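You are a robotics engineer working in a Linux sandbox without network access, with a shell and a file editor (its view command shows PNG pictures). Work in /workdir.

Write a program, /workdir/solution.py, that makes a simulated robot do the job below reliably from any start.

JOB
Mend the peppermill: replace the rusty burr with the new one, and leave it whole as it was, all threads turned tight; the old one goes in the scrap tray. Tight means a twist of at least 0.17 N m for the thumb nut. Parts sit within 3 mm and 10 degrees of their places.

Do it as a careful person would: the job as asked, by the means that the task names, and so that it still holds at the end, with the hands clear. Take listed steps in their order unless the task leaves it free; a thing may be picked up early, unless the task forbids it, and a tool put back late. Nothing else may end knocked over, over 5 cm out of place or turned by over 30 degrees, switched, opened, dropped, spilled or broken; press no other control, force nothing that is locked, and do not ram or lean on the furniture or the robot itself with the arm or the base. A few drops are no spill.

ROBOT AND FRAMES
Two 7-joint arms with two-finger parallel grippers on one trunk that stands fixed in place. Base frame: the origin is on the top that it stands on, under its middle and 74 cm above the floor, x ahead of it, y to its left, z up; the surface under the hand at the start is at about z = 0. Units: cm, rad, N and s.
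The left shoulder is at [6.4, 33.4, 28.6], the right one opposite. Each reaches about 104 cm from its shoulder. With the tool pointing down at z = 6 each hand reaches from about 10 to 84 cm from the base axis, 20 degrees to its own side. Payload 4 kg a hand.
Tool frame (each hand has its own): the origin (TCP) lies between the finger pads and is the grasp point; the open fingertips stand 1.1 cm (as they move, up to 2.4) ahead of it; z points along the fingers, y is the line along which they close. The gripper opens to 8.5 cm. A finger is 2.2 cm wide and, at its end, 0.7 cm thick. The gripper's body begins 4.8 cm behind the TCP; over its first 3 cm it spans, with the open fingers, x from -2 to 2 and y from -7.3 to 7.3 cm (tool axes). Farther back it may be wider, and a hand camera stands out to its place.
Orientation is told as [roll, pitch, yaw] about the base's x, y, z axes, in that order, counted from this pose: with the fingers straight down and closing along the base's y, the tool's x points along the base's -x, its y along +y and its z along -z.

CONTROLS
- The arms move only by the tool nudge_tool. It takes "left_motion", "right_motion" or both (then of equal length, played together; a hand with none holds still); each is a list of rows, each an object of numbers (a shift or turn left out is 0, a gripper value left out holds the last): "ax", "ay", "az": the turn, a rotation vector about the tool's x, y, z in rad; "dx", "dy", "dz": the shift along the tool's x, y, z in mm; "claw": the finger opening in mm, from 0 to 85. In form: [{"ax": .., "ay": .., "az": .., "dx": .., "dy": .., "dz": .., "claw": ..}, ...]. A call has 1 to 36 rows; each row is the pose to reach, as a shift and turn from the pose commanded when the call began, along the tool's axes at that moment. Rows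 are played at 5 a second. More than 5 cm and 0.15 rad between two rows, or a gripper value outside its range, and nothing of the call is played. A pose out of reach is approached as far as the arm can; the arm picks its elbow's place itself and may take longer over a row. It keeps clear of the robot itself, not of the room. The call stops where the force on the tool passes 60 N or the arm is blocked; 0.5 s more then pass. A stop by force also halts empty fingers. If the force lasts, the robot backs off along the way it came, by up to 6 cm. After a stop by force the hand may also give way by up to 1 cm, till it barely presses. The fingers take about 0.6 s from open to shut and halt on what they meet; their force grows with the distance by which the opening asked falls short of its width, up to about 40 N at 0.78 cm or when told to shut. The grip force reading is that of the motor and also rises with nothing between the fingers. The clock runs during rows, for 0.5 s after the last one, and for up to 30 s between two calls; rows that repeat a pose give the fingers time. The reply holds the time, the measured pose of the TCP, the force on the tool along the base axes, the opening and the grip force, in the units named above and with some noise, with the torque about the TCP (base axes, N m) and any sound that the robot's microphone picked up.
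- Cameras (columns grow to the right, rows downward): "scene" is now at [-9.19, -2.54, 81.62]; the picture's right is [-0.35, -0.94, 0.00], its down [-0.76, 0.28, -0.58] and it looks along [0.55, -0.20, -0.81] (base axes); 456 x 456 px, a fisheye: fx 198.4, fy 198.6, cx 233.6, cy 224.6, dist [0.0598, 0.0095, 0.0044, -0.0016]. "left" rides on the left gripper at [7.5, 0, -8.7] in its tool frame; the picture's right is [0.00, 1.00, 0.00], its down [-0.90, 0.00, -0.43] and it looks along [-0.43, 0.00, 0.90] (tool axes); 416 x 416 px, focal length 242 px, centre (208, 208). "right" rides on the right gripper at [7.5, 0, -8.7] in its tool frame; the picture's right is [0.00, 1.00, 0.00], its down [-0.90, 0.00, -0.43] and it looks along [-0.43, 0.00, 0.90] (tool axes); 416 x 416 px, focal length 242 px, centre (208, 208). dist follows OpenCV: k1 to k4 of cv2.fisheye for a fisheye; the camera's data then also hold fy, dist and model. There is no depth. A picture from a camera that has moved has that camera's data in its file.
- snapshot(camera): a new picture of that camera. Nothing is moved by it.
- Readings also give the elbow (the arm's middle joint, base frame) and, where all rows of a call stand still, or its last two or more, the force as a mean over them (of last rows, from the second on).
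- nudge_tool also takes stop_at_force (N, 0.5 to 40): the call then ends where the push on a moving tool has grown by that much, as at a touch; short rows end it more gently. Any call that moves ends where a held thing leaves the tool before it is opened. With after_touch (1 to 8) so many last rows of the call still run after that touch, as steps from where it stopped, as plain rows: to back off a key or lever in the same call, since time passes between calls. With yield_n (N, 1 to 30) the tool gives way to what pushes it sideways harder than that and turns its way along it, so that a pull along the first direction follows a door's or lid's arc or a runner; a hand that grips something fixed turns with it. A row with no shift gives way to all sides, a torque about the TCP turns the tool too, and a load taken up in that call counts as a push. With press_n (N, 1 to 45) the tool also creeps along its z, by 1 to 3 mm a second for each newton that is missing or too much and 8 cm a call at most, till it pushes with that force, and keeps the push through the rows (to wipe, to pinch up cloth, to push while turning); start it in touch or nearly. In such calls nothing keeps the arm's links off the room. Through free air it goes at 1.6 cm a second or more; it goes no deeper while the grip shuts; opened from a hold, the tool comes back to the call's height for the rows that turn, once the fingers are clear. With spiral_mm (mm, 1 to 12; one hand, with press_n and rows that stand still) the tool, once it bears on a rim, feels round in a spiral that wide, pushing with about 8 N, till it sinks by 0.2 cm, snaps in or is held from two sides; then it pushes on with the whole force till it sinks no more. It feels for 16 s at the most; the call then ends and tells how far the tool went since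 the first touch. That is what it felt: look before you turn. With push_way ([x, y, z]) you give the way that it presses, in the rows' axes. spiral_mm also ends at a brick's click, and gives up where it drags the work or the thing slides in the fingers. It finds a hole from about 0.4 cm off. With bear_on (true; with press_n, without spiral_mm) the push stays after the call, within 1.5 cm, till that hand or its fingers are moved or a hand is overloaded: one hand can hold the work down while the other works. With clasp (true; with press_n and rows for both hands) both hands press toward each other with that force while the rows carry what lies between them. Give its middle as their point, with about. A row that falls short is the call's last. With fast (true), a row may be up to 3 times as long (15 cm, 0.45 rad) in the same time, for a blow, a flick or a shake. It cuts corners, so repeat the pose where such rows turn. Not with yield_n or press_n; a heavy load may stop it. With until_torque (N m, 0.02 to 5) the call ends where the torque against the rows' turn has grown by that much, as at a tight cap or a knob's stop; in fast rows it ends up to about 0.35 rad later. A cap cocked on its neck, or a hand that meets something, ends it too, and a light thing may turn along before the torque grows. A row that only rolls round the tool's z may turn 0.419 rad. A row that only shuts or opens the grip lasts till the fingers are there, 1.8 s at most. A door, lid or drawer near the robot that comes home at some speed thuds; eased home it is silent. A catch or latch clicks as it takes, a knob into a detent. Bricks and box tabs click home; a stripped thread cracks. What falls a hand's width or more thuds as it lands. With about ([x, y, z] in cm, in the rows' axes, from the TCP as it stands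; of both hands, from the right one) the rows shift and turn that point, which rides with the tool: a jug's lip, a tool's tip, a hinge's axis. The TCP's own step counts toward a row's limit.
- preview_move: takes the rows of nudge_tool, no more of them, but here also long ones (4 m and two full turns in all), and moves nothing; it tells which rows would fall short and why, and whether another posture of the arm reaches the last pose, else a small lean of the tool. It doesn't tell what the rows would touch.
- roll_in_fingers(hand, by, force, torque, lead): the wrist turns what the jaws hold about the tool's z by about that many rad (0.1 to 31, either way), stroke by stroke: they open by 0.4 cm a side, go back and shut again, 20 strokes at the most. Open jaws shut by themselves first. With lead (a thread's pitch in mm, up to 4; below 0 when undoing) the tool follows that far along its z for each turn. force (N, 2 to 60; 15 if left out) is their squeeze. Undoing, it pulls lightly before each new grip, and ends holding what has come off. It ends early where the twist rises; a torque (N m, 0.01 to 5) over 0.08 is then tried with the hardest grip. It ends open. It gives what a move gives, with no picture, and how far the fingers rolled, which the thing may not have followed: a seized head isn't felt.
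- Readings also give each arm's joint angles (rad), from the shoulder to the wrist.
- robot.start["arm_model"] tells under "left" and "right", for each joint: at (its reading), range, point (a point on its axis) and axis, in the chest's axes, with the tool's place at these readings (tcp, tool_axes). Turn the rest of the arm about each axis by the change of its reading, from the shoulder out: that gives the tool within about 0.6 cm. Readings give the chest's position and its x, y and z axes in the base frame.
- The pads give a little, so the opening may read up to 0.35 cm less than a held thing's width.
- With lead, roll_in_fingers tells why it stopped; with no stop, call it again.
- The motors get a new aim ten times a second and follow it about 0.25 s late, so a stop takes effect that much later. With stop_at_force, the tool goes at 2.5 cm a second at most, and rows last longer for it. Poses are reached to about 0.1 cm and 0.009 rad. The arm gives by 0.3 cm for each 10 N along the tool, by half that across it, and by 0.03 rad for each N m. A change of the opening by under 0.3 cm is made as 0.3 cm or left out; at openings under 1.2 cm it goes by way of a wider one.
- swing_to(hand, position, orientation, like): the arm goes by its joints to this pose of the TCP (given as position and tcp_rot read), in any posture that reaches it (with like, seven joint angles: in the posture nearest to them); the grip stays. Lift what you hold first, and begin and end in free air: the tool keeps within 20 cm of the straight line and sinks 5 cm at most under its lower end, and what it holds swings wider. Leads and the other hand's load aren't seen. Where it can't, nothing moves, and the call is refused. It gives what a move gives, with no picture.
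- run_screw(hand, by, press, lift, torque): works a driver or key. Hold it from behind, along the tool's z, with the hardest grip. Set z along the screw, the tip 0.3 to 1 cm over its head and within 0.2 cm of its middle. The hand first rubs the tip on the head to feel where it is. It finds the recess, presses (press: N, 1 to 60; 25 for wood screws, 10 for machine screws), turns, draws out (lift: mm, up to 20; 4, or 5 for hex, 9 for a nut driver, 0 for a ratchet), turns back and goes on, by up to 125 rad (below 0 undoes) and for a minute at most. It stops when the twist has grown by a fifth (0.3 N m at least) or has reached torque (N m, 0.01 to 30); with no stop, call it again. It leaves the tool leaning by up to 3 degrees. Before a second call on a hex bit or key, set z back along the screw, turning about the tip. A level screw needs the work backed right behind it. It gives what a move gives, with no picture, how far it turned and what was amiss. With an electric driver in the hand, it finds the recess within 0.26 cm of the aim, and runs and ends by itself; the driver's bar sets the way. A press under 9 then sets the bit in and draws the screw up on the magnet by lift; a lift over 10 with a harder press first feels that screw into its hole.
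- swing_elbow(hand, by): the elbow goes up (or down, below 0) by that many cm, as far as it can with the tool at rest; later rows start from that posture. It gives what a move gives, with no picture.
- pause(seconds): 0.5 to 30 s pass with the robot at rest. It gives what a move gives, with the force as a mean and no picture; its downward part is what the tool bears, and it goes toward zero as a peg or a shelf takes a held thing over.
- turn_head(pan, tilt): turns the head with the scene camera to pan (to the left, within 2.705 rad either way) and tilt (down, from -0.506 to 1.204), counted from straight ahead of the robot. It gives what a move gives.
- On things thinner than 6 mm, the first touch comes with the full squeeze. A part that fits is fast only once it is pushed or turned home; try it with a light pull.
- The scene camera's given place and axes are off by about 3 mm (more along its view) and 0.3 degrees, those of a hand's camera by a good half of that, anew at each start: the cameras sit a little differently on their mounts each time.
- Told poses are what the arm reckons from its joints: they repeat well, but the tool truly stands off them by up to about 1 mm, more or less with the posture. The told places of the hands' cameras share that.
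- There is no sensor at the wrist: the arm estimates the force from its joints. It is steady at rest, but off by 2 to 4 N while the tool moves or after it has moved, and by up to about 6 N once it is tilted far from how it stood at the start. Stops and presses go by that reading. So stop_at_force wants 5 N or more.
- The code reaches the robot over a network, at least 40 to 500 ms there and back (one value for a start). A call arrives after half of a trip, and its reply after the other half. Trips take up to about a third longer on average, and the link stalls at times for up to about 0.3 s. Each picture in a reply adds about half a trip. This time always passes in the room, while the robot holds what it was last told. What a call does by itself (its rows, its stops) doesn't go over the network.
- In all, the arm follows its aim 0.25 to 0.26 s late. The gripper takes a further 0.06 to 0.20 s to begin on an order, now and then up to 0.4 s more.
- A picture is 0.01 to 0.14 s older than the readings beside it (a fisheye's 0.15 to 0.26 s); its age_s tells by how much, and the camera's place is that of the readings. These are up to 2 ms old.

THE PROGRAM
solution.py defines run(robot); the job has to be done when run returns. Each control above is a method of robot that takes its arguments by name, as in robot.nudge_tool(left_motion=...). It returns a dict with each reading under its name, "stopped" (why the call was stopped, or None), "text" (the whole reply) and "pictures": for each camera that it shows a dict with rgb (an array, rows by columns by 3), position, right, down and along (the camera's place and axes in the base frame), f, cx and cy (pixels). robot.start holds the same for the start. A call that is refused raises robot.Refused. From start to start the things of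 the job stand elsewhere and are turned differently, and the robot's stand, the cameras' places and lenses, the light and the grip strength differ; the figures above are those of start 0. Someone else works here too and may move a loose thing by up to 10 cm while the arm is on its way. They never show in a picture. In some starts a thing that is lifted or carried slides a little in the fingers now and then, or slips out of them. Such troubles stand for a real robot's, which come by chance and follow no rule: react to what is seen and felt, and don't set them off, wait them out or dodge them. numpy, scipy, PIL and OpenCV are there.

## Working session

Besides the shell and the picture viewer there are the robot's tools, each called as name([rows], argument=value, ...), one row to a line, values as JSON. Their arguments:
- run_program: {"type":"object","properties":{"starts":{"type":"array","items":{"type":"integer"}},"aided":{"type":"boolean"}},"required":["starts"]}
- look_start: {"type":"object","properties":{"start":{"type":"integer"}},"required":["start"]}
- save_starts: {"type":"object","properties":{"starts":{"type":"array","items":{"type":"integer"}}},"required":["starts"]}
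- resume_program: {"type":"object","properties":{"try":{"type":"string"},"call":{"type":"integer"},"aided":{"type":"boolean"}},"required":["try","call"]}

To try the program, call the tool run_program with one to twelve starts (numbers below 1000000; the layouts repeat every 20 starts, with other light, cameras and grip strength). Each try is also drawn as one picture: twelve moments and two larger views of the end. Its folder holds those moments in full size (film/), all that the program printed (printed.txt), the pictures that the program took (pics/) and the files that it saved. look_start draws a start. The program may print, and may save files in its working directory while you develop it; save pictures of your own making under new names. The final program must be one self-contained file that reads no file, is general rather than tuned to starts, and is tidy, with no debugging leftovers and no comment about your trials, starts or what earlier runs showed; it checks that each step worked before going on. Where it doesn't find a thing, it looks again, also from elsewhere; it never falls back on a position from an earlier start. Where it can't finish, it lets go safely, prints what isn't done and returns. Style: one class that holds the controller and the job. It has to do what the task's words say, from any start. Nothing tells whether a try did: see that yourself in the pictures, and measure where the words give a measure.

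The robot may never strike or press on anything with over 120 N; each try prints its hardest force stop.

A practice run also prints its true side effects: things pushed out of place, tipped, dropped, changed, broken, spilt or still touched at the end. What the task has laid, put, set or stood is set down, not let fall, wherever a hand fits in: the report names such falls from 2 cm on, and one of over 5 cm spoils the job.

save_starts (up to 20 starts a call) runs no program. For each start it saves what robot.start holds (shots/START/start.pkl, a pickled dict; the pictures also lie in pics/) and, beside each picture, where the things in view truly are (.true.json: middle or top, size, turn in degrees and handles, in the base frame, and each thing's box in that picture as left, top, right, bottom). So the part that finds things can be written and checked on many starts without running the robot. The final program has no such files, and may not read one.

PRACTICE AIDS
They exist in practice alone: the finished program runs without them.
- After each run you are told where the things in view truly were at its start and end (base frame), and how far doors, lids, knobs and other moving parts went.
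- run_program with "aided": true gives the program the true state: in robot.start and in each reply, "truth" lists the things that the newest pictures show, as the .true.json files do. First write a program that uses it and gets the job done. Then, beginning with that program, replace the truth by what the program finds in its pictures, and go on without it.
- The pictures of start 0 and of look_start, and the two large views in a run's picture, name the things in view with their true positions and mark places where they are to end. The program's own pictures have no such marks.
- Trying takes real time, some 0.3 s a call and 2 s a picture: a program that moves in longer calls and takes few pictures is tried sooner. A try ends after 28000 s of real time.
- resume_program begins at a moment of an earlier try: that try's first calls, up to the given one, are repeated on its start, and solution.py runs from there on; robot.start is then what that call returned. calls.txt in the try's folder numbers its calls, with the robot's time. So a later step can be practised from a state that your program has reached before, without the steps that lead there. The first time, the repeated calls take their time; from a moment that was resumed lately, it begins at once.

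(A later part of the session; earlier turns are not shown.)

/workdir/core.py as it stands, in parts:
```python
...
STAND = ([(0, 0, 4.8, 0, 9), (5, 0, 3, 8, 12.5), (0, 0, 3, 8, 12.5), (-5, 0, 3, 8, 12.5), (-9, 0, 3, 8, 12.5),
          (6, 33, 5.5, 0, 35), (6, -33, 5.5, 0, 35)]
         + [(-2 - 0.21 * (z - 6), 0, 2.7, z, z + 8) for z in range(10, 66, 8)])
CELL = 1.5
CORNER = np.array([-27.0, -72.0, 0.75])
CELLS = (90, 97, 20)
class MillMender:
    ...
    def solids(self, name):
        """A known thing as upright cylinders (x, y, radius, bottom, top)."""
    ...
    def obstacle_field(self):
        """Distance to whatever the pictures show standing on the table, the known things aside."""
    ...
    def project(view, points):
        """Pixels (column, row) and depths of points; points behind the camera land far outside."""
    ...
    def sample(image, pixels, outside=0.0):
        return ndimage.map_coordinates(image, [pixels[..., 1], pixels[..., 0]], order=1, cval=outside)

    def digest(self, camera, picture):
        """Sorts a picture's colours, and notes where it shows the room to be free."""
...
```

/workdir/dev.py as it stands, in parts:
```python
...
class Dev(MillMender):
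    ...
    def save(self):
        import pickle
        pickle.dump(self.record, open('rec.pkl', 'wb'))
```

run_program(starts=[0,1,5,7,9,17,18,13], aided=true)

```text
start 0: the program ran to its end; ended at 40 s after 27 calls; force stops 0; side effects: none; picture: runs/015_start0/film.png
truly, at the start (base frame, cm): new burr middle [63.1, -22.2, 1.4], turned 57.0 degrees; mill barrel middle [50.0, -21.0, 12.0], turned 0.0 degrees; domed cover middle [50.0, -21.0, 16.9], turned 0.0 degrees; mill crank middle [53.7, -21.0, 20.4], turned 0.0 degrees; thumb nut middle [50.0, -21.0, 20.8], turned 0.0 degrees; mill scrap top [82.2, -15.2, 0.4], turned 19.0 degrees; leaflet middle [30.4, 6.5, 13.3], turned -8.0 degrees
truly, at the end (base frame, cm): new burr middle [63.1, -22.2, 1.4], turned 57.0 degrees; mill barrel middle [50.0, -21.0, 12.0], turned 0.0 degrees; domed cover middle [50.0, -21.0, 16.9], turned 0.0 degrees; mill crank middle [53.7, -21.0, 20.4], turned 0.0 degrees; thumb nut middle [50.0, -21.0, 20.8], turned 0.0 degrees; mill scrap top [82.2, -15.2, 0.4], turned 19.0 degrees; pepper mill base middle [50.0, -21.0, 10.3], turned 0.0 degrees; leaflet middle [30.4, 6.5, 13.3], turned -8.0 degrees; white pizza box left front ear middle [24.6, 47.5, 0.2], turned to -0.0 degrees (shut 90.0, open 0.0); white pizza box left side middle [36.8, 47.6, 0.2], turned to 0.0 degrees (shut 90.0, open 0.0); white pizza box front wall middle [24.8, 36.0, 0.2], turned to -0.0 degrees (shut 90.0, open 0.0); white pizza box middle [36.8, 36.0, 0.2], turned -90.0 degrees; white pizza box wall top middle [22.0, 36.0, 0.2], turned to -0.0 degrees (shut 90.0, open 0.0); leaflet middle [76.0, 4.1, 13.3], turned 180.0 degrees; white pizza box inner wall middle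 [19.3, 36.0, 0.2], turned to 0.0 degrees (shut 90.0, open 0.0); scrap tray middle [82.2, -15.2, 1.1], turned 19.0 degrees
truly, parts that move: white pizza box right back ear turns from 90 (shut) to 0 (open) degrees: 0 at the start, 0 to 0 on the way, 0 at the end; white pizza box back wall turns from 90 (shut) to 0 (open) degrees: -0 at the start, -0 to -0 on the way, -0 at the end; white pizza box right lid wing turns from 90 (shut) to 0 (open) degrees: 0 at the start, 0 to 0 on the way, 0 at the end; white pizza box lid turns from 90 (shut) to 0 (open) degrees: 0 at the start, 0 to 0 on the way, 0 at the end; white pizza box right side turns from 90 (shut) to 0 (open) degrees: 0 at the start, 0 to 0 on the way, 0 at the end; white pizza box left back ear turns from 90 (shut) to 0 (open) degrees: 0 at the start, 0 to 0 on the way, 0 at the end; white pizza box left lid wing turns from 90 (shut) to 0 (open) degrees: 0 at the start, 0 to 0 on the way, 0 at the end; white pizza box left side turns from 90 (shut) to 0 (open) degrees: 0 at the start, 0 to 0 on the way, 0 at the end
   3.5   . nudge r  [49.93, -30.04, 38.08] [-0.002, -0.003, -0.532] F [-0.3, -0.5, -1.5] w 8.51 q [2.5, -0.5, 2.0, 1.3, 0.4, 1.6, 2.2] e [21.0, -43.0, 67.0] 
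   9.3   . nudge r  [32.05, -24.0, 37.97] [0.003, 0.002, -2.808] F [1.0, 0.4, -0.7] w 8.51 q [2.3, 0.2, 2.3, 1.7, -0.2, 1.6, 0.3] e [0.0, -25.0, 70.0] 
  12.7   . nudge l  [49.95, 30.05, 37.99] [0.002, -0.002, 0.534] F [1.5, -0.4, 0.3] w 8.51 q [0.3, 0.3, 0.3, 1.3, -0.1, 1.6, 2.6] e [19.0, 30.0, 69.0] 
  17.9   . nudge l  [31.94, 24.0, 38.01] [0.002, 0.004, 2.812] F [2.1, -0.4, -0.6] w 8.51 q [0.6, -0.1, 0.2, 1.7, 0.0, 1.5, -0.0] e [3.0, 36.0, 70.0] 
  21.6   . nudge l  [29.93, 47.97, 40.02] [-0.002, 0.004, -3.14] F [1.5, -1.6, 0.8] w 8.51 q [0.3, -0.1, 0.8, 1.7, 0.1, 1.6, 0.4] e [1.0, 36.0, 70.0] 
  26.5   . nudge r  [50.08, -21.0, 29.44] [-0.002, -0.001, 1.045] F [0.2, -1.4, -0.4] w 8.51 q [2.9, -0.4, 2.4, 1.5, 0.3, 1.4, -2.6] e [23.0, -36.0, 67.0] 
  30.6   . nudge r  [50.03, -21.01, 29.48] [-0.002, -0.004, 2.62] F [1.6, 0.1, 1.4] w 8.51 q [2.7, -0.6, 2.0, 1.5, 0.5, 1.4, -1.2] e [27.0, -42.0, 64.0] 
  34.8   . nudge r  [50.04, -21.0, 29.5] [-0.002, -0.002, -2.086] F [0.7, -0.3, -0.9] w 8.51 q [2.6, -0.8, 1.6, 1.5, 0.8, 1.6, 0.1] e [33.0, -47.0, 58.0] 
  38.9   . nudge r  [50.04, -20.96, 29.49] [0.002, 0.002, -0.515] F [-0.6, -1.0, -0.1] w 8.51 q [2.6, -0.9, 1.4, 1.5, 0.9, 1.7, 1.6] e [36.0, -48.0, 54.0] 
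real 42.675779819488525

start 1: the program ran to its end; ended at 33 s after 27 calls; force stops 0; side effects: none; picture: runs/015_start1/film.png
truly, at the start (base frame, cm): new burr middle [45.1, 45.1, 1.4], turned -71.0 degrees; mill barrel middle [55.0, 36.0, 12.0], turned 180.0 degrees; domed cover middle [55.0, 36.0, 16.9], turned 180.0 degrees; mill crank middle [51.3, 36.0, 20.4], turned 180.0 degrees; thumb nut middle [55.0, 36.0, 20.8], turned -180.0 degrees; mill scrap top [32.2, 34.6, 0.4], turned -34.0 degrees; leaflet middle [29.0, 10.9, 13.3], turned 0.0 degrees; white pizza box right lid wing middle [44.2, -10.4, 0.2], turned to 0.0 degrees (shut 90.0, open 0.0); meat pide middle [19.5, -7.5, 2.1], turned 2.0 degrees; white pizza box right back ear middle [56.1, -9.5, 0.2], turned to 0.0 degrees (shut 90.0, open 0.0); spinach pide middle [19.5, -15.0, 2.1], turned -2.0 degrees; white pizza box lid flap middle [33.4, -21.0, 0.2], turned to 0.0 degrees (shut 90.0, open 0.0); baking board middle [19.5, -15.0, 0.6], turned 0.0 degrees; white pizza box lid middle [44.5, -21.0, 0.2], turned to 0.0 degrees (shut 90.0, open 0.0); scrap tray middle [32.2, 34.6, 1.1], turned -34.0 degrees
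truly, at the end (base frame, cm): new burr middle [45.1, 45.1, 1.4], turned -71.0 degrees; mill barrel middle [55.0, 36.0, 12.0], turned 180.0 degrees; domed cover middle [55.0, 36.0, 16.9], turned 180.0 degrees; mill crank middle [51.3, 36.0, 20.4], turned 180.0 degrees; thumb nut middle [55.0, 36.0, 20.8], turned -180.0 degrees; mill scrap top [32.2, 34.6, 0.4], turned -34.0 degrees; pepper mill base middle [55.0, 36.0, 10.3], turned 180.0 degrees; scrap tray middle [32.2, 34.6, 1.1], turned -34.0 degrees; leaflet middle [29.0, 10.9, 13.3], turned 0.0 degrees; leaflet middle [90.3, 23.3, 13.3], turned -173.0 degrees
truly, parts that move: white pizza box right lid wing turns from 90 (shut) to 0 (open) degrees: 0 at the start, 0 to 0 on the way, 0 at the end; white pizza box right back ear turns from 90 (shut) to 0 (open) degrees: 0 at the start, 0 to 0 on the way, 0 at the end; white pizza box lid flap turns from 90 (shut) to 0 (open) degrees: 0 at the start, 0 to 0 on the way, 0 at the end; white pizza box lid turns from 90 (shut) to 0 (open) degrees: 0 at the start, 0 to 0 on the way, 0 at the end; white pizza box left lid wing turns from 90 (shut) to 0 (open) degrees: 0 at the start, 0 to 0 on the way, 0 at the end; white pizza box left back ear turns from 90 (shut) to 0 (open) degrees: 0 at the start, 0 to 0 on the way, 0 at the end; white pizza box back wall turns from 90 (shut) to 0 (open) degrees: -0 at the start, -0 to -0 on the way, -0 at the end; white pizza box left side turns from 90 (shut) to 0 (open) degrees: 0 at the start, 0 to 0 on the way, 0 at the end
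   2.1   . nudge l  [50.08, 29.94, 37.95] [-0.004, 0.005, -0.67] F [3.9, 0.8, 1.3] w 8.53 q [0.0, 0.3, -0.0, 1.2, 0.0, 1.6, -2.6] e [19.0, 33.0, 69.0] 
   7.5   . nudge l  [31.98, 23.98, 37.96] [0.0, 0.002, 2.807] F [-0.3, 0.9, 1.2] w 8.53 q [-0.0, -0.1, -0.3, 1.7, -0.0, 1.5, 0.0] e [2.0, 34.0, 70.0] 
  10.5   . nudge r  [49.99, -30.01, 38.01] [0.0, -0.002, -0.532] F [1.0, 0.6, -0.3] w 8.53 q [0.3, 0.3, 0.3, 1.3, -0.1, 1.6, 2.6] e [19.0, -30.0, 69.0] 
  15.1   . nudge r  [31.93, -23.98, 37.99] [0.002, 0.002, -2.815] F [-0.1, 0.8, 0.6] w 8.53 q [0.6, -0.1, 0.2, 1.7, 0.0, 1.5, -0.0] e [3.0, -36.0, 70.0] 
  17.6   . nudge r  [29.91, -48.03, 40.01] [-0.005, 0.001, 3.138] F [0.6, 0.0, 0.3] w 8.53 q [0.3, -0.1, 0.8, 1.7, 0.1, 1.6, 0.4] e [1.0, -36.0, 70.0] 
  21.6   . nudge l  [55.01, 36.06, 29.46] [0.0, 0.005, 0.847] F [-0.3, 0.0, 1.1] w 8.53 q [-0.3, 0.5, -0.4, 1.3, 0.2, 1.4, 2.2] e [24.0, 39.0, 66.0] 
  25.3   . nudge l  [55.04, 36.02, 29.47] [0.0, -0.002, 2.419] F [-0.9, 0.8, 2.0] w 8.53 q [-0.1, 0.5, -0.1, 1.3, 0.0, 1.4, 0.8] e [24.0, 35.0, 66.0] 
  29.0   . nudge l  [55.01, 36.02, 29.48] [0.0, -0.002, -2.29] F [1.6, 2.2, 1.2] w 8.53 q [0.1, 0.5, 0.3, 1.3, -0.1, 1.4, -0.7] e [24.0, 32.0, 66.0] 
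  32.7   . nudge l  [55.04, 36.01, 29.49] [0.002, -0.004, -0.721] F [2.0, 1.2, 0.4] w 8.53 q [0.3, 0.5, 0.6, 1.3, -0.3, 1.4, -2.1] e [25.0, 28.0, 66.0] 
real 36.920626640319824

start 5: the program ran to its end; ended at 34 s after 27 calls; force stops 0; side effects: none; picture: runs/015_start5/film.png
truly, at the start (base frame, cm): new burr middle [68.6, -7.9, 1.4], turned -82.0 degrees; mill barrel middle [55.0, -16.0, 12.0], turned 0.0 degrees; domed cover middle [55.0, -16.0, 16.9], turned 0.0 degrees; mill crank middle [58.7, -16.0, 20.4], turned 0.0 degrees; thumb nut middle [55.0, -16.0, 20.8], turned 0.0 degrees; mill scrap top [89.1, -12.9, 0.4], turned -29.0 degrees; leaflet middle [32.9, 5.7, 13.3], turned 6.0 degrees; pepper mill base middle [55.0, -16.0, 10.3], turned 0.0 degrees; white pizza box right side middle [41.8, 29.4, 0.2], turned to 0.0 degrees (shut 90.0, open 0.0); white pizza box right back ear middle [53.9, 29.4, 0.2], turned to 0.0 degrees (shut 90.0, open 0.0); white pizza box right front ear middle [29.6, 29.4, 0.2], turned to -0.0 degrees (shut 90.0, open 0.0); leaflet middle [81.0, 9.1, 13.3], turned 180.0 degrees
truly, at the end (base frame, cm): new burr middle [68.6, -7.9, 1.4], turned -82.0 degrees; mill barrel middle [55.0, -16.0, 12.0], turned 0.0 degrees; domed cover middle [55.0, -16.0, 16.9], turned 0.0 degrees; mill crank middle [58.7, -16.0, 20.4], turned 0.0 degrees; thumb nut middle [55.0, -16.0, 20.8], turned 0.0 degrees; mill scrap top [89.1, -12.9, 0.4], turned -29.0 degrees; pepper mill base middle [55.0, -16.0, 10.3], turned 0.0 degrees; leaflet middle [32.9, 5.7, 13.3], turned 6.0 degrees; white pizza box left front ear middle [29.6, 52.5, 0.2], turned to -0.0 degrees (shut 90.0, open 0.0); white pizza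 box front wall middle [29.8, 41.0, 0.2], turned to -0.0 degrees (shut 90.0, open 0.0); white pizza box wall top middle [27.0, 41.0, 0.2], turned to -0.0 degrees (shut 90.0, open 0.0); white pizza box inner wall middle [24.3, 41.0, 0.2], turned to 0.0 degrees (shut 90.0, open 0.0); white pizza box left side middle [41.8, 52.6, 0.2], turned to 0.0 degrees (shut 90.0, open 0.0); white pizza box middle [41.8, 41.0, 0.2], turned -90.0 degrees; leaflet middle [81.0, 9.1, 13.3], turned 180.0 degrees; white pizza box right front ear middle [29.6, 29.4, 0.2], turned to -0.0 degrees (shut 90.0, open 0.0)
truly, parts that move: white pizza box right side turns from 90 (shut) to 0 (open) degrees: 0 at the start, 0 to 0 on the way, 0 at the end; white pizza box right back ear turns from 90 (shut) to 0 (open) degrees: 0 at the start, 0 to 0 on the way, 0 at the end; white pizza box right front ear turns from 90 (shut) to 0 (open) degrees: -0 at the start, -0 to -0 on the way, -0 at the end; white pizza box back wall turns from 90 (shut) to 0 (open) degrees: -0 at the start, -0 to -0 on the way, -0 at the end; white pizza box right lid wing turns from 90 (shut) to 0 (open) degrees: 0 at the start, 0 to 0 on the way, 0 at the end; white pizza box lid turns from 90 (shut) to 0 (open) degrees: 0 at the start, 0 to 0 on the way, 0 at the end; white pizza box left back ear turns from 90 (shut) to 0 (open) degrees: 0 at the start, 0 to 0 on the way, 0 at the end; white pizza box front wall turns from 90 (shut) to 0 (open) degrees: -0 at the start, -0 to -0 on the way, -0 at the end
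   2.9   . nudge r  [49.93, -29.94, 38.07] [0.003, 0.0, -0.531] F [-2.2, 0.9, 0.8] w 8.52 q [0.7, 0.4, 1.0, 1.3, -0.4, 1.6, 2.9] e [19.0, -22.0, 67.0] 
   8.2   . nudge r  [32.03, -24.01, 38.0] [0.003, 0.0, -2.805] F [-2.0, -0.5, 0.6] w 8.52 q [1.7, 0.6, 2.2, 1.7, -0.5, 1.7, 0.8] e [4.0, -10.0, 64.0] 
  10.4   . nudge l  [49.96, 30.07, 38.02] [-0.002, 0.002, 0.536] F [0.4, -0.6, 0.2] w 8.52 q [-0.0, 0.3, -0.2, 1.3, 0.0, 1.6, 2.5] e [19.0, 34.0, 69.0] 
  15.0   . nudge l  [31.98, 24.01, 37.97] [-0.003, 0.001, 2.814] F [0.4, 2.5, 0.0] w 8.52 q [0.2, -0.1, -0.1, 1.7, -0.0, 1.5, 0.0] e [2.0, 34.0, 71.0] 
  17.5   . nudge l  [29.89, 48.08, 40.03] [0.007, 0.002, -3.142] F [-0.6, 1.3, 0.6] w 8.52 q [-0.2, -0.1, 0.4, 1.6, 0.0, 1.6, 0.5] e [2.0, 33.0, 70.0] 
  22.1   . nudge r  [55.03, -16.05, 29.47] [0.002, 0.001, 1.117] F [-1.7, -1.2, 0.7] w 8.52 q [1.0, 0.9, 1.6, 1.2, -0.9, 1.8, -1.7] e [26.0, -6.0, 54.0] 
  25.7   . nudge r  [55.02, -16.04, 29.57] [-0.003, -0.003, 2.691] F [-2.2, -0.1, -0.1] w 8.52 q [0.9, 0.7, 1.3, 1.2, -0.7, 1.6, -0.3] e [24.0, -11.0, 59.0] 
  29.4   . nudge r  [55.02, -16.07, 29.53] [0.0, 0.0, -2.021] F [-2.5, -0.4, 0.6] w 8.52 q [0.8, 0.6, 0.9, 1.2, -0.5, 1.5, 1.1] e [24.0, -16.0, 63.0] 
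  33.2   . nudge r  [55.02, -16.03, 29.54] [0.002, -0.004, -0.45] F [-3.0, 0.6, 1.2] w 8.52 q [0.6, 0.5, 0.5, 1.2, -0.3, 1.4, 2.6] e [24.0, -21.0, 65.0] 
real 40.724470138549805

start 7: the program ran to its end; ended at 21 s after 16 calls; force stops 0; side effects: none; picture: runs/015_start7/film.png
truly, at the start (base frame, cm): new burr middle [12.7, -7.5, 1.4], turned 166.0 degrees; mill barrel middle [14.0, 5.0, 12.0], turned -90.0 degrees; domed cover middle [14.0, 5.0, 16.9], turned -90.0 degrees; mill crank middle [14.0, 1.3, 20.4], turned -90.0 degrees; thumb nut middle [14.0, 5.0, 20.8], turned -90.0 degrees; mill scrap top [5.6, -18.4, 0.4], turned 85.0 degrees; leaflet middle [39.1, -21.0, 13.3], turned 90.0 degrees; leaflet middle [35.6, 31.0, 13.3], turned -101.0 degrees; pepper mill base middle [14.0, 5.0, 10.3], turned -90.0 degrees
truly, at the end (base frame, cm): new burr middle [12.7, -7.5, 1.4], turned 166.0 degrees; mill barrel middle [14.0, 5.0, 12.0], turned -90.0 degrees; domed cover middle [14.0, 5.0, 16.9], turned -90.0 degrees; mill crank middle [14.0, 1.3, 20.4], turned -90.0 degrees; thumb nut middle [14.0, 5.0, 20.8], turned -90.0 degrees; mill scrap top [5.6, -18.4, 0.4], turned 85.0 degrees; leaflet middle [39.1, -21.0, 13.3], turned 90.0 degrees; leaflet middle [35.6, 31.0, 13.3], turned -101.0 degrees; meat pide middle [57.5, -30.5, 2.1], turned 92.0 degrees
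truly, parts that move: white pizza box right front ear turns from 90 (shut) to 0 (open) degrees: -0 at the start, -0 to -0 on the way, -0 at the end; white pizza box right side turns from 90 (shut) to 0 (open) degrees: 0 at the start, 0 to 0 on the way, 0 at the end; white pizza box front wall turns from 90 (shut) to 0 (open) degrees: -0 at the start, -0 to -0 on the way, -0 at the end; white pizza box wall top turns from 90 (shut) to 0 (open) degrees: -0 at the start, -0 to -0 on the way, -0 at the end; white pizza box inner wall turns from 90 (shut) to 0 (open) degrees: 0 at the start, 0 to 0 on the way, 0 at the end; white pizza box right lid wing turns from 90 (shut) to 0 (open) degrees: 0 at the start, 0 to 0 on the way, 0 at the end
   2.9   . nudge l  [49.96, 29.95, 37.99] [-0.002, -0.004, 0.531] F [0.8, -1.2, 0.2] w 8.51 q [0.1, 0.3, 0.1, 1.3, -0.0, 1.6, 2.6] e [18.0, 32.0, 69.0] 
   8.3   . nudge l  [32.05, 24.0, 38.03] [0.004, 0.0, 2.806] F [2.0, -0.4, -0.2] w 8.51 q [0.4, -0.1, 0.0, 1.7, 0.0, 1.5, 0.0] e [3.0, 35.0, 70.0] 
  10.3   . nudge r  [42.64, -21.46, 37.99] [0.002, 0.004, -0.533] F [-1.4, -1.2, -0.3] w 8.51 q [0.4, 0.2, 0.1, 1.4, -0.0, 1.5, 2.3] e [13.0, -31.0, 70.0] 
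  12.3   . nudge r  [49.98, -29.91, 38.02] [0.002, 0.0, -0.531] F [0.3, -0.8, 1.5] w 8.51 q [0.2, 0.3, 0.2, 1.3, -0.0, 1.6, 2.6] e [18.0, -31.0, 69.0] 
  17.7   . nudge r  [32.06, -23.96, 37.99] [-0.003, 0.0, -2.81] F [0.5, -0.6, -0.1] w 8.51 q [0.4, -0.1, 0.1, 1.7, 0.0, 1.5, -0.0] e [3.0, -35.0, 70.0] 
  20.4   . nudge l  [30.01, 48.07, 40.02] [-0.002, 0.0, -3.14] F [0.8, -2.1, 0.1] w 8.51 q [0.1, -0.1, 0.6, 1.6, 0.1, 1.6, 0.5] e [2.0, 34.0, 70.0] 
real 25.361151218414307

start 9: the program ran to its end; ended at 36 s after 27 calls; force stops 0; side effects: none; picture: runs/015_start9/film.png
truly, at the start (base frame, cm): new burr middle [22.3, 42.7, 1.4], turned -37.0 degrees; mill barrel middle [55.0, 36.0, 12.0], turned 180.0 degrees; domed cover middle [55.0, 36.0, 16.9], turned 180.0 degrees; mill crank middle [51.3, 36.0, 20.4], turned 180.0 degrees; thumb nut middle [55.0, 36.0, 20.8], turned -180.0 degrees; mill scrap top [31.4, 37.9, 0.4], turned -178.0 degrees; leaflet middle [29.0, 10.9, 13.3], turned 0.0 degrees; white pizza box right lid wing middle [44.2, -10.4, 0.2], turned to 0.0 degrees (shut 90.0, open 0.0); meat pide middle [19.5, -7.5, 2.1], turned 2.0 degrees
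truly, at the end (base frame, cm): mill barrel middle [55.0, 36.0, 12.0], turned 180.0 degrees; domed cover middle [55.0, 36.0, 16.9], turned 180.0 degrees; mill crank middle [51.3, 36.0, 20.4], turned 180.0 degrees; thumb nut middle [55.0, 36.0, 20.8], turned -180.0 degrees; mill scrap top [31.4, 37.9, 0.4], turned -178.0 degrees; pepper mill base middle [55.0, 36.0, 10.3], turned 180.0 degrees; scrap tray middle [31.4, 37.9, 1.1], turned -178.0 degrees; leaflet middle [83.5, 12.7, 13.3], turned -172.0 degrees; leaflet middle [29.0, 10.9, 13.3], turned 0.0 degrees
truly, parts that move: white pizza box right lid wing turns from 90 (shut) to 0 (open) degrees: 0 at the start, 0 to 0 on the way, 0 at the end; white pizza box left lid wing turns from 90 (shut) to 0 (open) degrees: 0 at the start, 0 to 0 on the way, 0 at the end; white pizza box left back ear turns from 90 (shut) to 0 (open) degrees: 0 at the start, 0 to 0 on the way, 0 at the end; white pizza box lid turns from 90 (shut) to 0 (open) degrees: 0 at the start, 0 to 0 on the way, 0 at the end; white pizza box back wall turns from 90 (shut) to 0 (open) degrees: -0 at the start, -0 to -0 on the way, -0 at the end; white pizza box left side turns from 90 (shut) to 0 (open) degrees: 0 at the start, 0 to 0 on the way, 0 at the end; white pizza box lid flap turns from 90 (shut) to 0 (open) degrees: 0 at the start, 0 to 0 on the way, 0 at the end; white pizza box right back ear turns from 90 (shut) to 0 (open) degrees: 0 at the start, 0 to 0 on the way, 0 at the end
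   3.0   . nudge l  [50.03, 30.12, 38.04] [-0.002, 0.0, -0.665] F [-1.5, -2.0, -0.4] w 8.53 q [0.0, 0.3, -0.0, 1.3, 0.0, 1.6, -2.5] e [19.0, 33.0, 69.0] 
   9.3   . nudge l  [32.08, 24.0, 37.97] [0.003, 0.0, 2.807] F [-1.0, -1.0, -1.5] w 8.53 q [0.0, -0.1, -0.3, 1.7, -0.0, 1.5, 0.0] e [2.0, 34.0, 70.0] 
  12.3   . nudge r  [50.03, -30.02, 37.99] [0.006, 0.002, -0.53] F [-0.7, -0.9, 0.0] w 8.53 q [0.3, 0.3, 0.3, 1.3, -0.1, 1.6, 2.6] e [19.0, -30.0, 69.0] 
  17.2   . nudge r  [32.02, -24.02, 38.06] [0.002, 0.003, -2.807] F [2.0, 0.4, 0.2] w 8.53 q [0.6, -0.1, 0.2, 1.7, 0.0, 1.5, -0.0] e [3.0, -36.0, 70.0] 
  19.8   . nudge r  [30.02, -48.01, 40.02] [-0.003, -0.004, -3.14] F [1.8, 0.1, 1.0] w 8.53 q [0.3, -0.1, 0.8, 1.6, 0.1, 1.6, 0.4] e [2.0, -35.0, 70.0] 
  24.0   . nudge l  [55.08, 36.01, 29.48] [-0.003, -0.002, 0.848] F [-1.7, -2.4, -0.6] w 8.53 q [-0.3, 0.5, -0.4, 1.3, 0.2, 1.4, 2.2] e [24.0, 39.0, 66.0] 
  27.8   . nudge l  [55.01, 36.03, 29.48] [0.004, 0.002, 2.415] F [-3.1, -1.1, -0.8] w 8.53 q [-0.1, 0.4, -0.0, 1.3, 0.0, 1.4, 0.8] e [24.0, 35.0, 66.0] 
  31.6   . nudge l  [55.08, 36.0, 29.48] [0.003, 0.002, -2.292] F [-1.2, -2.7, -0.9] w 8.53 q [0.1, 0.5, 0.3, 1.3, -0.1, 1.4, -0.7] e [25.0, 31.0, 66.0] 
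  35.5   . nudge l  [55.07, 35.96, 29.52] [0.002, 0.002, -0.726] F [-1.8, 0.1, 0.9] w 8.53 q [0.3, 0.5, 0.6, 1.3, -0.3, 1.4, -2.1] e [25.0, 27.0, 65.0] 
real 45.32832169532776

start 17: the program ran to its end; ended at 22 s after 19 calls; force stops 0; side effects: none; picture: runs/015_start17/film.png
truly, at the start (base frame, cm): new burr middle [2.8, 10.2, 1.4], turned -61.0 degrees; mill barrel middle [14.0, 5.0, 12.0], turned -90.0 degrees; domed cover middle [14.0, 5.0, 16.9], turned -90.0 degrees; mill crank middle [14.0, 1.3, 20.4], turned -90.0 degrees; thumb nut middle [14.0, 5.0, 20.8], turned -90.0 degrees; mill scrap top [10.4, -13.0, 0.4], turned -175.0 degrees; leaflet middle [39.1, -21.0, 13.3], turned 90.0 degrees; leaflet middle [41.2, 36.4, 13.3], turned -94.0 degrees; pepper mill base middle [14.0, 5.0, 10.3], turned -90.0 degrees; white pizza box right lid wing middle [60.4, -5.8, 0.2], turned to 0.0 degrees (shut 90.0, open 0.0); scrap tray middle [10.4, -13.0, 1.1], turned -175.0 degrees
truly, at the end (base frame, cm): new burr middle [2.8, 10.2, 1.4], turned -61.0 degrees; mill barrel middle [14.0, 5.0, 12.0], turned -90.0 degrees; domed cover middle [14.0, 5.0, 16.9], turned -90.0 degrees; mill crank middle [14.0, 1.3, 20.4], turned -90.0 degrees; thumb nut middle [14.0, 5.0, 20.8], turned -90.0 degrees; mill scrap top [10.4, -13.0, 0.4], turned -175.0 degrees; pepper mill base middle [14.0, 5.0, 10.3], turned -90.0 degrees; scrap tray middle [10.4, -13.0, 1.1], turned -175.0 degrees; leaflet middle [41.2, 36.4, 13.3], turned -94.0 degrees; leaflet middle [39.1, -21.0, 13.3], turned 90.0 degrees
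truly, parts that move: white pizza box right lid wing turns from 90 (shut) to 0 (open) degrees: 0 at the start, 0 to 0 on the way, 0 at the end; white pizza box right front ear turns from 90 (shut) to 0 (open) degrees: -0 at the start, -0 to -0 on the way, -0 at the end; white pizza box right side turns from 90 (shut) to 0 (open) degrees: 0 at the start, 0 to 0 on the way, 0 at the end; white pizza box front wall turns from 90 (shut) to 0 (open) degrees: -0 at the start, -0 to -0 on the way, -0 at the end; white pizza box wall top turns from 90 (shut) to 0 (open) degrees: -0 at the start, -0 to -0 on the way, -0 at the end; white pizza box inner wall turns from 90 (shut) to 0 (open) degrees: 0 at the start, 0 to 0 on the way, 0 at the end
   2.7   . nudge l  [49.92, 29.93, 38.05] [0.0, -0.001, 0.531] F [0.3, 0.8, -0.8] w 8.53 q [0.6, 0.4, 0.9, 1.3, -0.3, 1.6, 2.8] e [19.0, 24.0, 68.0] 
   7.9   . nudge l  [31.95, 23.94, 38.01] [-0.004, 0.002, 2.807] F [-0.3, -0.4, -0.5] w 8.53 q [1.3, -0.2, 0.8, 1.7, 0.1, 1.5, -0.2] e [5.0, 40.0, 70.0] 
  10.2   . nudge r  [50.02, -30.0, 37.98] [0.002, 0.004, -0.533] F [-1.7, 0.0, 2.2] w 8.53 q [0.0, 0.3, -0.1, 1.3, 0.0, 1.6, 2.5] e [19.0, -33.0, 69.0] 
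  14.7   . nudge r  [31.96, -23.98, 38.02] [0.002, 0.0, -2.812] F [-0.7, -1.6, 2.5] w 8.53 q [0.3, -0.1, -0.1, 1.7, -0.0, 1.5, 0.0] e [2.0, -34.0, 70.0] 
  17.1   . nudge l  [29.92, 47.99, 39.94] [0.002, 0.0, -3.136] F [0.9, 0.5, -0.7] w 8.53 q [1.1, -0.4, 1.1, 1.7, 0.4, 1.7, -0.0] e [-1.0, 49.0, 67.0] 
  20.4   . nudge r  [13.92, 5.08, 32.98] [-0.003, 0.0, 2.147] F [-1.3, -0.8, 2.4] w 8.53 q [1.1, 0.2, -0.3, 1.6, 0.1, 1.4, -2.4] e [10.0, -26.0, 70.0] 
  21.4   . nudge r  [14.01, 4.97, 29.51] [-0.002, 0.0, 2.147] F [-1.2, -0.7, 3.8] w 8.53 q [1.1, 0.2, -0.3, 1.7, 0.1, 1.3, -2.4] e [11.0, -25.0, 70.0] 
real 27.61709499359131

start 18: the program ran to its end; ended at 20 s after 16 calls; force stops 0; side effects: none; picture: runs/015_start18/film.png
truly, at the start (base frame, cm): new burr middle [2.5, -21.7, 1.4], turned -130.0 degrees; mill barrel middle [14.0, 5.0, 12.0], turned -90.0 degrees; domed cover middle [14.0, 5.0, 16.9], turned -90.0 degrees; mill crank middle [14.0, 1.3, 20.4], turned -90.0 degrees; thumb nut middle [14.0, 5.0, 20.8], turned -90.0 degrees; mill scrap top [19.8, -9.6, 0.4], turned -50.0 degrees; leaflet middle [37.1, 25.5, 13.3], turned -74.0 degrees; leaflet middle [39.1, -21.0, 13.3], turned 90.0 degrees; white pizza box right side middle [59.4, 18.2, 0.2], turned to 0.0 degrees (shut 90.0, open 0.0); scrap tray middle [19.8, -9.6, 1.1], turned -50.0 degrees; white pizza box right front ear middle [59.4, 30.4, 0.2], turned to -0.0 degrees (shut 90.0, open 0.0); white pizza box right back ear middle [59.5, 6.1, 0.2], turned to 0.0 degrees (shut 90.0, open 0.0)
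truly, at the end (base frame, cm): new burr middle [2.5, -21.7, 1.4], turned -130.0 degrees; mill barrel middle [14.0, 5.0, 12.0], turned -90.0 degrees; domed cover middle [14.0, 5.0, 16.9], turned -90.0 degrees; mill crank middle [14.0, 1.3, 20.4], turned -90.0 degrees; thumb nut middle [14.0, 5.0, 20.8], turned -90.0 degrees; mill scrap top [19.8, -9.6, 0.4], turned -50.0 degrees; leaflet middle [39.1, -21.0, 13.3], turned 90.0 degrees; leaflet middle [37.1, 25.5, 13.3], turned -74.0 degrees; scrap tray middle [19.8, -9.6, 1.1], turned -50.0 degrees; meat pide middle [57.5, -30.5, 2.1], turned 92.0 degrees
truly, parts that move: white pizza box right side turns from 90 (shut) to 0 (open) degrees: 0 at the start, 0 to 0 on the way, 0 at the end; white pizza box right front ear turns from 90 (shut) to 0 (open) degrees: -0 at the start, -0 to -0 on the way, -0 at the end; white pizza box right back ear turns from 90 (shut) to 0 (open) degrees: 0 at the start, 0 to 0 on the way, 0 at the end; white pizza box front wall turns from 90 (shut) to 0 (open) degrees: -0 at the start, -0 to -0 on the way, -0 at the end; white pizza box wall top turns from 90 (shut) to 0 (open) degrees: -0 at the start, -0 to -0 on the way, -0 at the end; white pizza box inner wall turns from 90 (shut) to 0 (open) degrees: 0 at the start, 0 to 0 on the way, 0 at the end
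   2.0   . nudge l  [49.99, 30.0, 37.99] [0.002, 0.002, 0.53] F [0.2, 0.1, 0.1] w 8.53 q [-0.5, 0.5, -1.0, 1.2, 0.4, 1.7, 2.2] e [22.0, 43.0, 66.0] 
   6.9   . nudge l  [31.99, 24.0, 37.99] [-0.003, 0.002, 2.81] F [1.7, 1.0, 0.7] w 8.53 q [-0.5, -0.1, -0.7, 1.7, -0.1, 1.5, 0.1] e [1.0, 31.0, 70.0] 
   9.2   . nudge r  [42.27, -22.49, 37.97] [0.003, 0.002, -0.534] F [0.3, -1.2, -2.2] w 8.53 q [0.1, 0.2, -0.3, 1.5, 0.0, 1.5, 2.3] e [13.0, -33.0, 70.0] 
  11.2   . nudge r  [50.01, -29.89, 38.07] [0.003, 0.0, -0.53] F [2.1, 0.0, -2.3] w 8.53 q [-0.1, 0.3, -0.2, 1.3, 0.1, 1.6, 2.5] e [19.0, -34.0, 69.0] 
  16.2   . nudge r  [31.99, -24.0, 38.08] [-0.002, -0.002, -2.812] F [0.4, -0.8, -1.4] w 8.53 q [0.1, -0.1, -0.2, 1.7, -0.0, 1.5, 0.0] e [2.0, -34.0, 70.0] 
  19.7   . nudge l  [30.0, 47.91, 40.02] [0.0, -0.004, -3.142] F [-0.1, 1.1, 2.1] w 8.53 q [-0.8, -0.1, -0.2, 1.6, -0.0, 1.6, 0.6] e [4.0, 31.0, 70.0] 
real 22.954757928848267

start 13: the program ran to its end; ended at 34 s after 27 calls; force stops 0; side effects: none; picture: runs/015_start13/film.png
truly, at the start (base frame, cm): new burr middle [40.7, 38.0, 1.4], turned 81.0 degrees; mill barrel middle [55.0, 36.0, 12.0], turned 180.0 degrees; domed cover middle [55.0, 36.0, 16.9], turned 180.0 degrees; mill crank middle [51.3, 36.0, 20.4], turned 180.0 degrees; thumb nut middle [55.0, 36.0, 20.8], turned -180.0 degrees; mill scrap top [33.6, 52.3, 0.4], turned 108.0 degrees; leaflet middle [29.0, 10.9, 13.3], turned 0.0 degrees; scrap tray middle [33.6, 52.3, 1.1], turned 108.0 degrees; pepper mill base middle [55.0, 36.0, 10.3], turned 180.0 degrees
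truly, at the end (base frame, cm): new burr middle [40.7, 38.0, 1.4], turned 81.0 degrees; mill barrel middle [55.0, 36.0, 12.0], turned 180.0 degrees; domed cover middle [55.0, 36.0, 16.9], turned 180.0 degrees; mill crank middle [51.3, 36.0, 20.4], turned 180.0 degrees; thumb nut middle [55.0, 36.0, 20.8], turned -180.0 degrees; pepper mill base middle [55.0, 36.0, 10.3], turned 180.0 degrees; leaflet middle [29.0, 10.9, 13.3], turned 0.0 degrees; leaflet middle [85.8, 11.4, 13.3], turned 163.0 degrees
truly, parts that move: white pizza box left lid wing turns from 90 (shut) to 0 (open) degrees: 0 at the start, 0 to 0 on the way, 0 at the end; white pizza box left back ear turns from 90 (shut) to 0 (open) degrees: 0 at the start, 0 to 0 on the way, 0 at the end; white pizza box lid turns from 90 (shut) to 0 (open) degrees: 0 at the start, 0 to 0 on the way, 0 at the end; white pizza box back wall turns from 90 (shut) to 0 (open) degrees: -0 at the start, -0 to -0 on the way, -0 at the end; white pizza box left side turns from 90 (shut) to 0 (open) degrees: 0 at the start, 0 to 0 on the way, 0 at the end; white pizza box lid flap turns from 90 (shut) to 0 (open) degrees: 0 at the start, 0 to 0 on the way, 0 at the end; white pizza box right lid wing turns from 90 (shut) to 0 (open) degrees: 0 at the start, 0 to 0 on the way, 0 at the end; white pizza box right back ear turns from 90 (shut) to 0 (open) degrees: 0 at the start, 0 to 0 on the way, 0 at the end
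   2.7   . nudge l  [50.05, 30.07, 38.02] [0.002, 0.002, -0.667] F [0.1, 0.8, -1.7] w 8.52 q [0.4, 0.3, 0.5, 1.3, -0.1, 1.6, -2.4] e [19.0, 29.0, 68.0] 
   8.6   . nudge l  [32.04, 24.03, 38.01] [0.003, 0.002, 2.81] F [-0.1, 2.3, -0.4] w 8.52 q [0.4, -0.1, 0.1, 1.7, 0.0, 1.5, -0.0] e [3.0, 35.0, 70.0] 
  12.0   . nudge r  [49.97, -29.92, 37.95] [0.0, -0.002, -0.533] F [0.0, 0.1, 1.2] w 8.52 q [0.3, 0.3, 0.3, 1.3, -0.1, 1.6, 2.6] e [19.0, -30.0, 69.0] 
  17.2   . nudge r  [31.98, -24.02, 37.96] [0.0, 0.002, -2.808] F [-0.4, 0.6, 0.2] w 8.52 q [0.6, -0.1, 0.2, 1.7, 0.0, 1.5, -0.0] e [3.0, -36.0, 70.0] 
  19.6   . nudge r  [29.93, -48.01, 40.01] [-0.004, 0.002, 3.14] F [-0.6, 0.1, 0.3] w 8.52 q [0.3, -0.1, 0.8, 1.7, 0.1, 1.6, 0.4] e [1.0, -35.0, 70.0] 
  23.5   . nudge l  [55.1, 36.02, 29.48] [-0.002, 0.003, 0.843] F [-1.8, 0.5, 1.2] w 8.52 q [0.0, 0.4, 0.1, 1.3, -0.1, 1.4, 2.4] e [24.0, 33.0, 66.0] 
  26.9   . nudge l  [55.06, 35.94, 29.5] [0.002, 0.003, 2.421] F [-0.3, 1.5, -1.6] w 8.52 q [0.2, 0.5, 0.5, 1.3, -0.2, 1.4, 1.0] e [25.0, 29.0, 66.0] 
  30.3   . nudge l  [55.03, 36.0, 29.52] [0.004, 0.0, -2.295] F [0.1, 2.1, 1.2] w 8.52 q [0.4, 0.5, 0.9, 1.3, -0.4, 1.4, -0.4] e [26.0, 24.0, 65.0] 
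  33.7   . nudge l  [55.05, 35.91, 29.53] [0.004, -0.003, -0.726] F [0.5, 1.3, 0.3] w 8.52 q [0.6, 0.7, 1.3, 1.3, -0.6, 1.6, -1.8] e [29.0, 19.0, 61.0] 
real 39.504130125045776
```

```bash
cd /workdir; ls runs | tail -8; for r in $(ls -d runs/* | tail -8); do tail -1 $r/printed.txt; done; cut -c1-260 $(ls -d runs/* | tail -8 | head -1)/printed.txt; ls $(ls -d runs/* | tail -1)
```

```text
015_start0
015_start1
015_start13
015_start17
015_start18
015_start5
015_start7
015_start9
real 42.675779819488525
real 36.920626640319824
real 39.504130125045776
real 27.61709499359131
real 22.954757928848267
real 40.724470138549805
real 25.361151218414307
real 45.32832169532776
   3.5   . nudge r  [49.93, -30.04, 38.08] [-0.002, -0.003, -0.532] F [-0.3, -0.5, -1.5] w 8.51 q [2.5, -0.5, 2.0, 1.3, 0.4, 1.6, 2.2] e [21.0, -43.0, 67.0] 
   9.3   . nudge r  [32.05, -24.0, 37.97] [0.003, 0.002, -2.808] F [1.0, 0.4, -0.7] w 8.51 q [2.3, 0.2, 2.3, 1.7, -0.2, 1.6, 0.3] e [0.0, -25.0, 70.0] 
  12.7   . nudge l  [49.95, 30.05, 37.99] [0.002, -0.002, 0.534] F [1.5, -0.4, 0.3] w 8.51 q [0.3, 0.3, 0.3, 1.3, -0.1, 1.6, 2.6] e [19.0, 30.0, 69.0] 
  17.9   . nudge l  [31.94, 24.0, 38.01] [0.002, 0.004, 2.812] F [2.1, -0.4, -0.6] w 8.51 q [0.6, -0.1, 0.2, 1.7, 0.0, 1.5, -0.0] e [3.0, 36.0, 70.0] 
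  21.6   . nudge l  [29.93, 47.97, 40.02] [-0.002, 0.004, -3.14] F [1.5, -1.6, 0.8] w 8.51 q [0.3, -0.1, 0.8, 1.7, 0.1, 1.6, 0.4] e [1.0, 36.0, 70.0] 
  26.5   . nudge r  [50.08, -21.0, 29.44] [-0.002, -0.001, 1.045] F [0.2, -1.4, -0.4] w 8.51 q [2.9, -0.4, 2.4, 1.5, 0.3, 1.4, -2.6] e [23.0, -36.0, 67.0] 
  30.6   . nudge r  [50.03, -21.01, 29.48] [-0.002, -0.004, 2.62] F [1.6, 0.1, 1.4] w 8.51 q [2.7, -0.6, 2.0, 1.5, 0.5, 1.4, -1.2] e [27.0, -42.0, 64.0] 
  34.8   . nudge r  [50.04, -21.0, 29.5] [-0.002, -0.002, -2.086] F [0.7, -0.3, -0.9] w 8.51 q [2.6, -0.8, 1.6, 1.5, 0.8, 1.6, 0.1] e [33.0, -47.0, 58.0] 
  38.9   . nudge r  [50.04, -20.96, 29.49] [0.002, 0.002, -0.515] F [-0.6, -1.0, -0.1] w 8.51 q [2.6, -0.9, 1.4, 1.5, 0.9, 1.7, 1.6] e [36.0, -48.0, 54.0] 
real 42.675779819488525
calls.txt
film
film.png
pics
printed.txt
rec.pkl
solution.py
```

```bash
cd /workdir; cat > off.py <<'E'
import pickle, numpy as np, cv2, sys, math
from PIL import Image
from core import *
class Stub:
    Refused=Exception
    def __init__(s,start): s.start=start
    def preview_move(s,**k): return {'text':'ok'}
def load(run):
    return pickle.load(open(f'runs/{run}/rec.pkl','rb'))
def make(run=None):
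    st=pickle.load(open('shots/0/start.pkl','rb'))
    m=MillMender(Stub(st)); return m
TRUE = {'nut': 'thumb nut', 'crank': 'mill crank', 'cover': 'domed cover', 'barrel': 'mill barrel', 'old burr': 'rusty burr',
        'new burr': 'new burr', 'mill': 'pepper mill base', 'tray': 'scrap tray'}
def true(recs,name):
    known={}
    for r in recs:
        for t in r['truth']: known[t['name']]=t
    t=known.get(TRUE[name])
    if name=='mill' and not t:
        t=known.get('mill crank'); yaw=math.radians(t['yaw']); return np.array([t['centre'][0]-3.72*math.cos(yaw),t['centre'][1]-3.72*math.sin(yaw),0,yaw])
    if name=='tray' and not t:
        t=known.get('mill scrap'); return np.array([*t['top'][:2],0,math.radians(t['yaw'])])
    if not t: return None
    yaw=math.radians(t['yaw']); p=np.array([*t['centre'][:2],t['foot_top_z'][0],yaw])
    if name=='crank':
        p[:2]-=(3.72+0.032*t['tilt'])*np.array([math.cos(yaw),math.sin(yaw)]); p[2]+=0.14*t['tilt']
    return p
def draw(m,k=4,bare=None):
    m.obstacle_field(); H=(m.solid*(np.arange(CELLS[2])+1)).max(-1)*CELL
    im=np.zeros(H.shape+(3,),np.uint8)
    if bare is None: bare=(m.wood_votes>=2)&(m.wood_votes>1.5*m.other_votes)
    im[bare]=(90,140,60)
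    c=cv2.applyColorMap((H*8).astype(np.uint8),cv2.COLORMAP_PLASMA)[...,::-1]; im[H>0]=c[H>0]
    im=cv2.resize(im,None,fx=k,fy=k,interpolation=cv2.INTER_NEAREST)
    for s in STAND+[s for n in m.things for s in m.solids(n)]:
        cv2.circle(im,(int((s[1]-CORNER[1])/CELL*k+k/2),int((s[0]-CORNER[0])/CELL*k+k/2)),int(s[2]/CELL*k),(255,255,255),1)
    return im[::-1,::-1].copy()
def sheet(T,cols,out='v/a.png'):
    T=list(T)
    while len(T)%cols: T.append(T[0]*0)
    Image.fromarray(np.vstack([np.hstack(T[i:i+cols]) for i in range(0,len(T),cols)])).save(out)
if __name__=='__main__':
    T=[]
    for run in sys.argv[1:]:
        recs=load(run); m=make()
        for r in recs: m.digest(r['camera'],r['picture'])
        for n in ('mill','tray','new burr'): m.things[n]=true(recs,n)
        T.append(draw(m))
    sheet(T,4)
E
python off.py 015_start{0,1,5,7,9,13,17,18}
```

```text
(no output)
```

View /workdir/v/a.png

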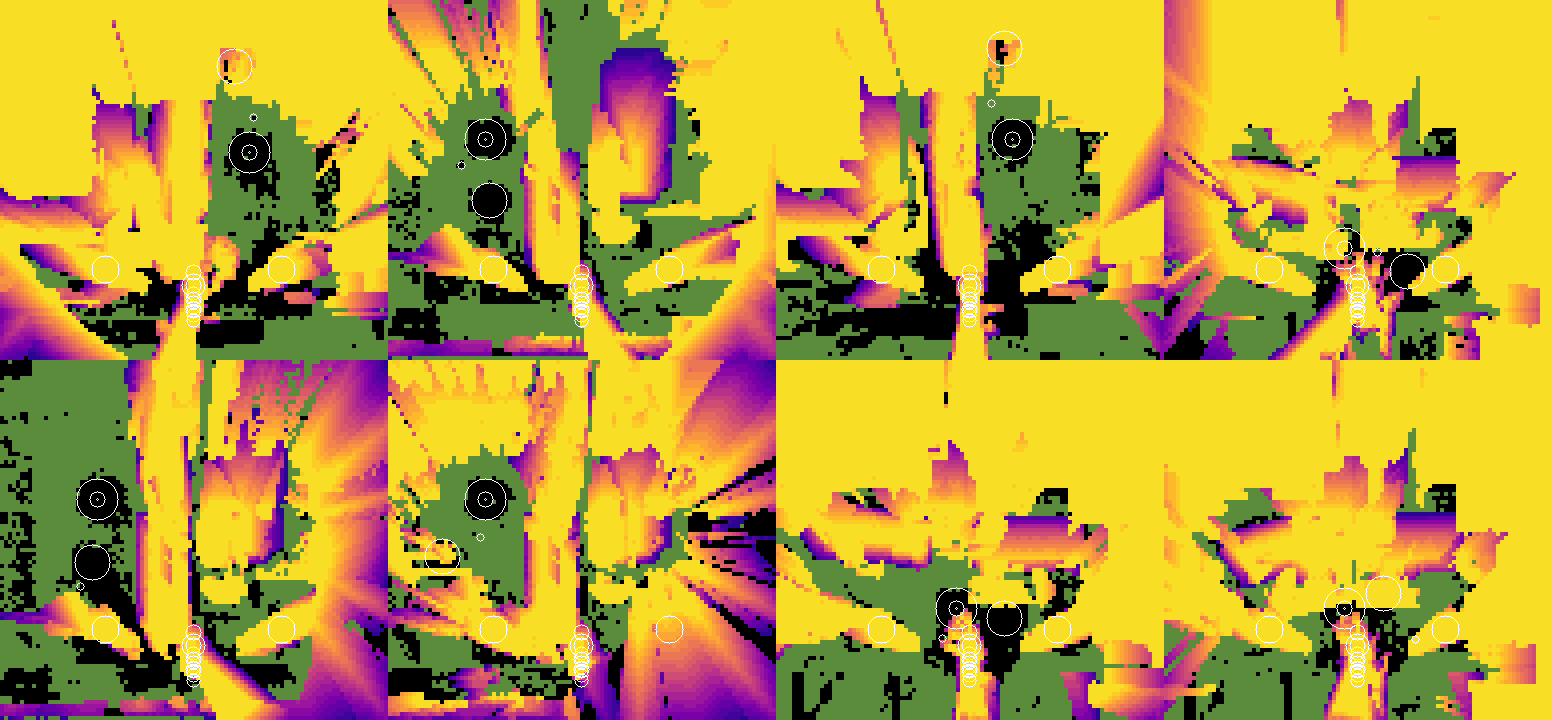

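```bash
cd /workdir; cat > o2.py <<'E'
from off import *
T=[]
for run in sys.argv[1:]:
    recs=load(run); m=make()
    V=[m.digest(r['camera'],r['picture']) for r in recs]
    xs=np.arange(100,-25,-0.33); ys=np.arange(66,-66,-0.33)
    P=np.stack([*np.meshgrid(xs,ys,indexing='ij'),np.zeros((len(xs),len(ys)))],-1)
    B=[];W=[];Hs=[];RGB=[]
    for v in V:
        if v['camera']=='scene': continue
        px,_=m.project(v,P); L=m.sample(v['light'],px,-9); w=m.sample(v['warm'],px,9); h=m.sample(v['hue'],px,9)
        ok=(np.abs(w)<0.3)&(np.abs(L)<0.6); ok=cv2.erode(ok.astype(np.uint8),np.ones((5,5))).astype(np.float32)
        g=lambda x,s: cv2.GaussianBlur(x*ok,(0,0),s)/np.maximum(cv2.GaussianBlur(ok,(0,0),s),1e-3)
        b=(g(L,0.8)-g(L,3))*ok; b=b/np.sqrt(g(b*b,6)+1e-5)*ok
        B.append(b);W.append(ok);Hs.append(g(h,1.5)*ok); RGB.append(np.stack([m.sample(v['rgb'][...,k].astype(np.float32),px) for k in range(3)],-1)*ok[...,None])
    B=np.array(B);W=np.array(W);Hs=np.array(Hs); n=W.sum(0)
    cross=B.sum(0)**2-(B*B).sum(0); pairs=n*(n-1)
    ncc=cv2.GaussianBlur(cross,(0,0),4)/np.maximum(cv2.GaussianBlur(pairs,(0,0),4),0.3)
    hm=Hs.sum(0)/np.maximum(n,1)
    gray=lambda x: np.repeat(np.clip(x,0,255).astype(np.uint8)[...,None],3,2)
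    T+=[(np.sum(RGB,0)/np.maximum(n,1)[...,None]).astype(np.uint8),gray(ncc*255),gray((hm*1200+128)*(n>0)),gray(n*25)]
sheet(T,4)
E
python o2.py 015_start{0,1,17,13}
```

```text
(no output)
```

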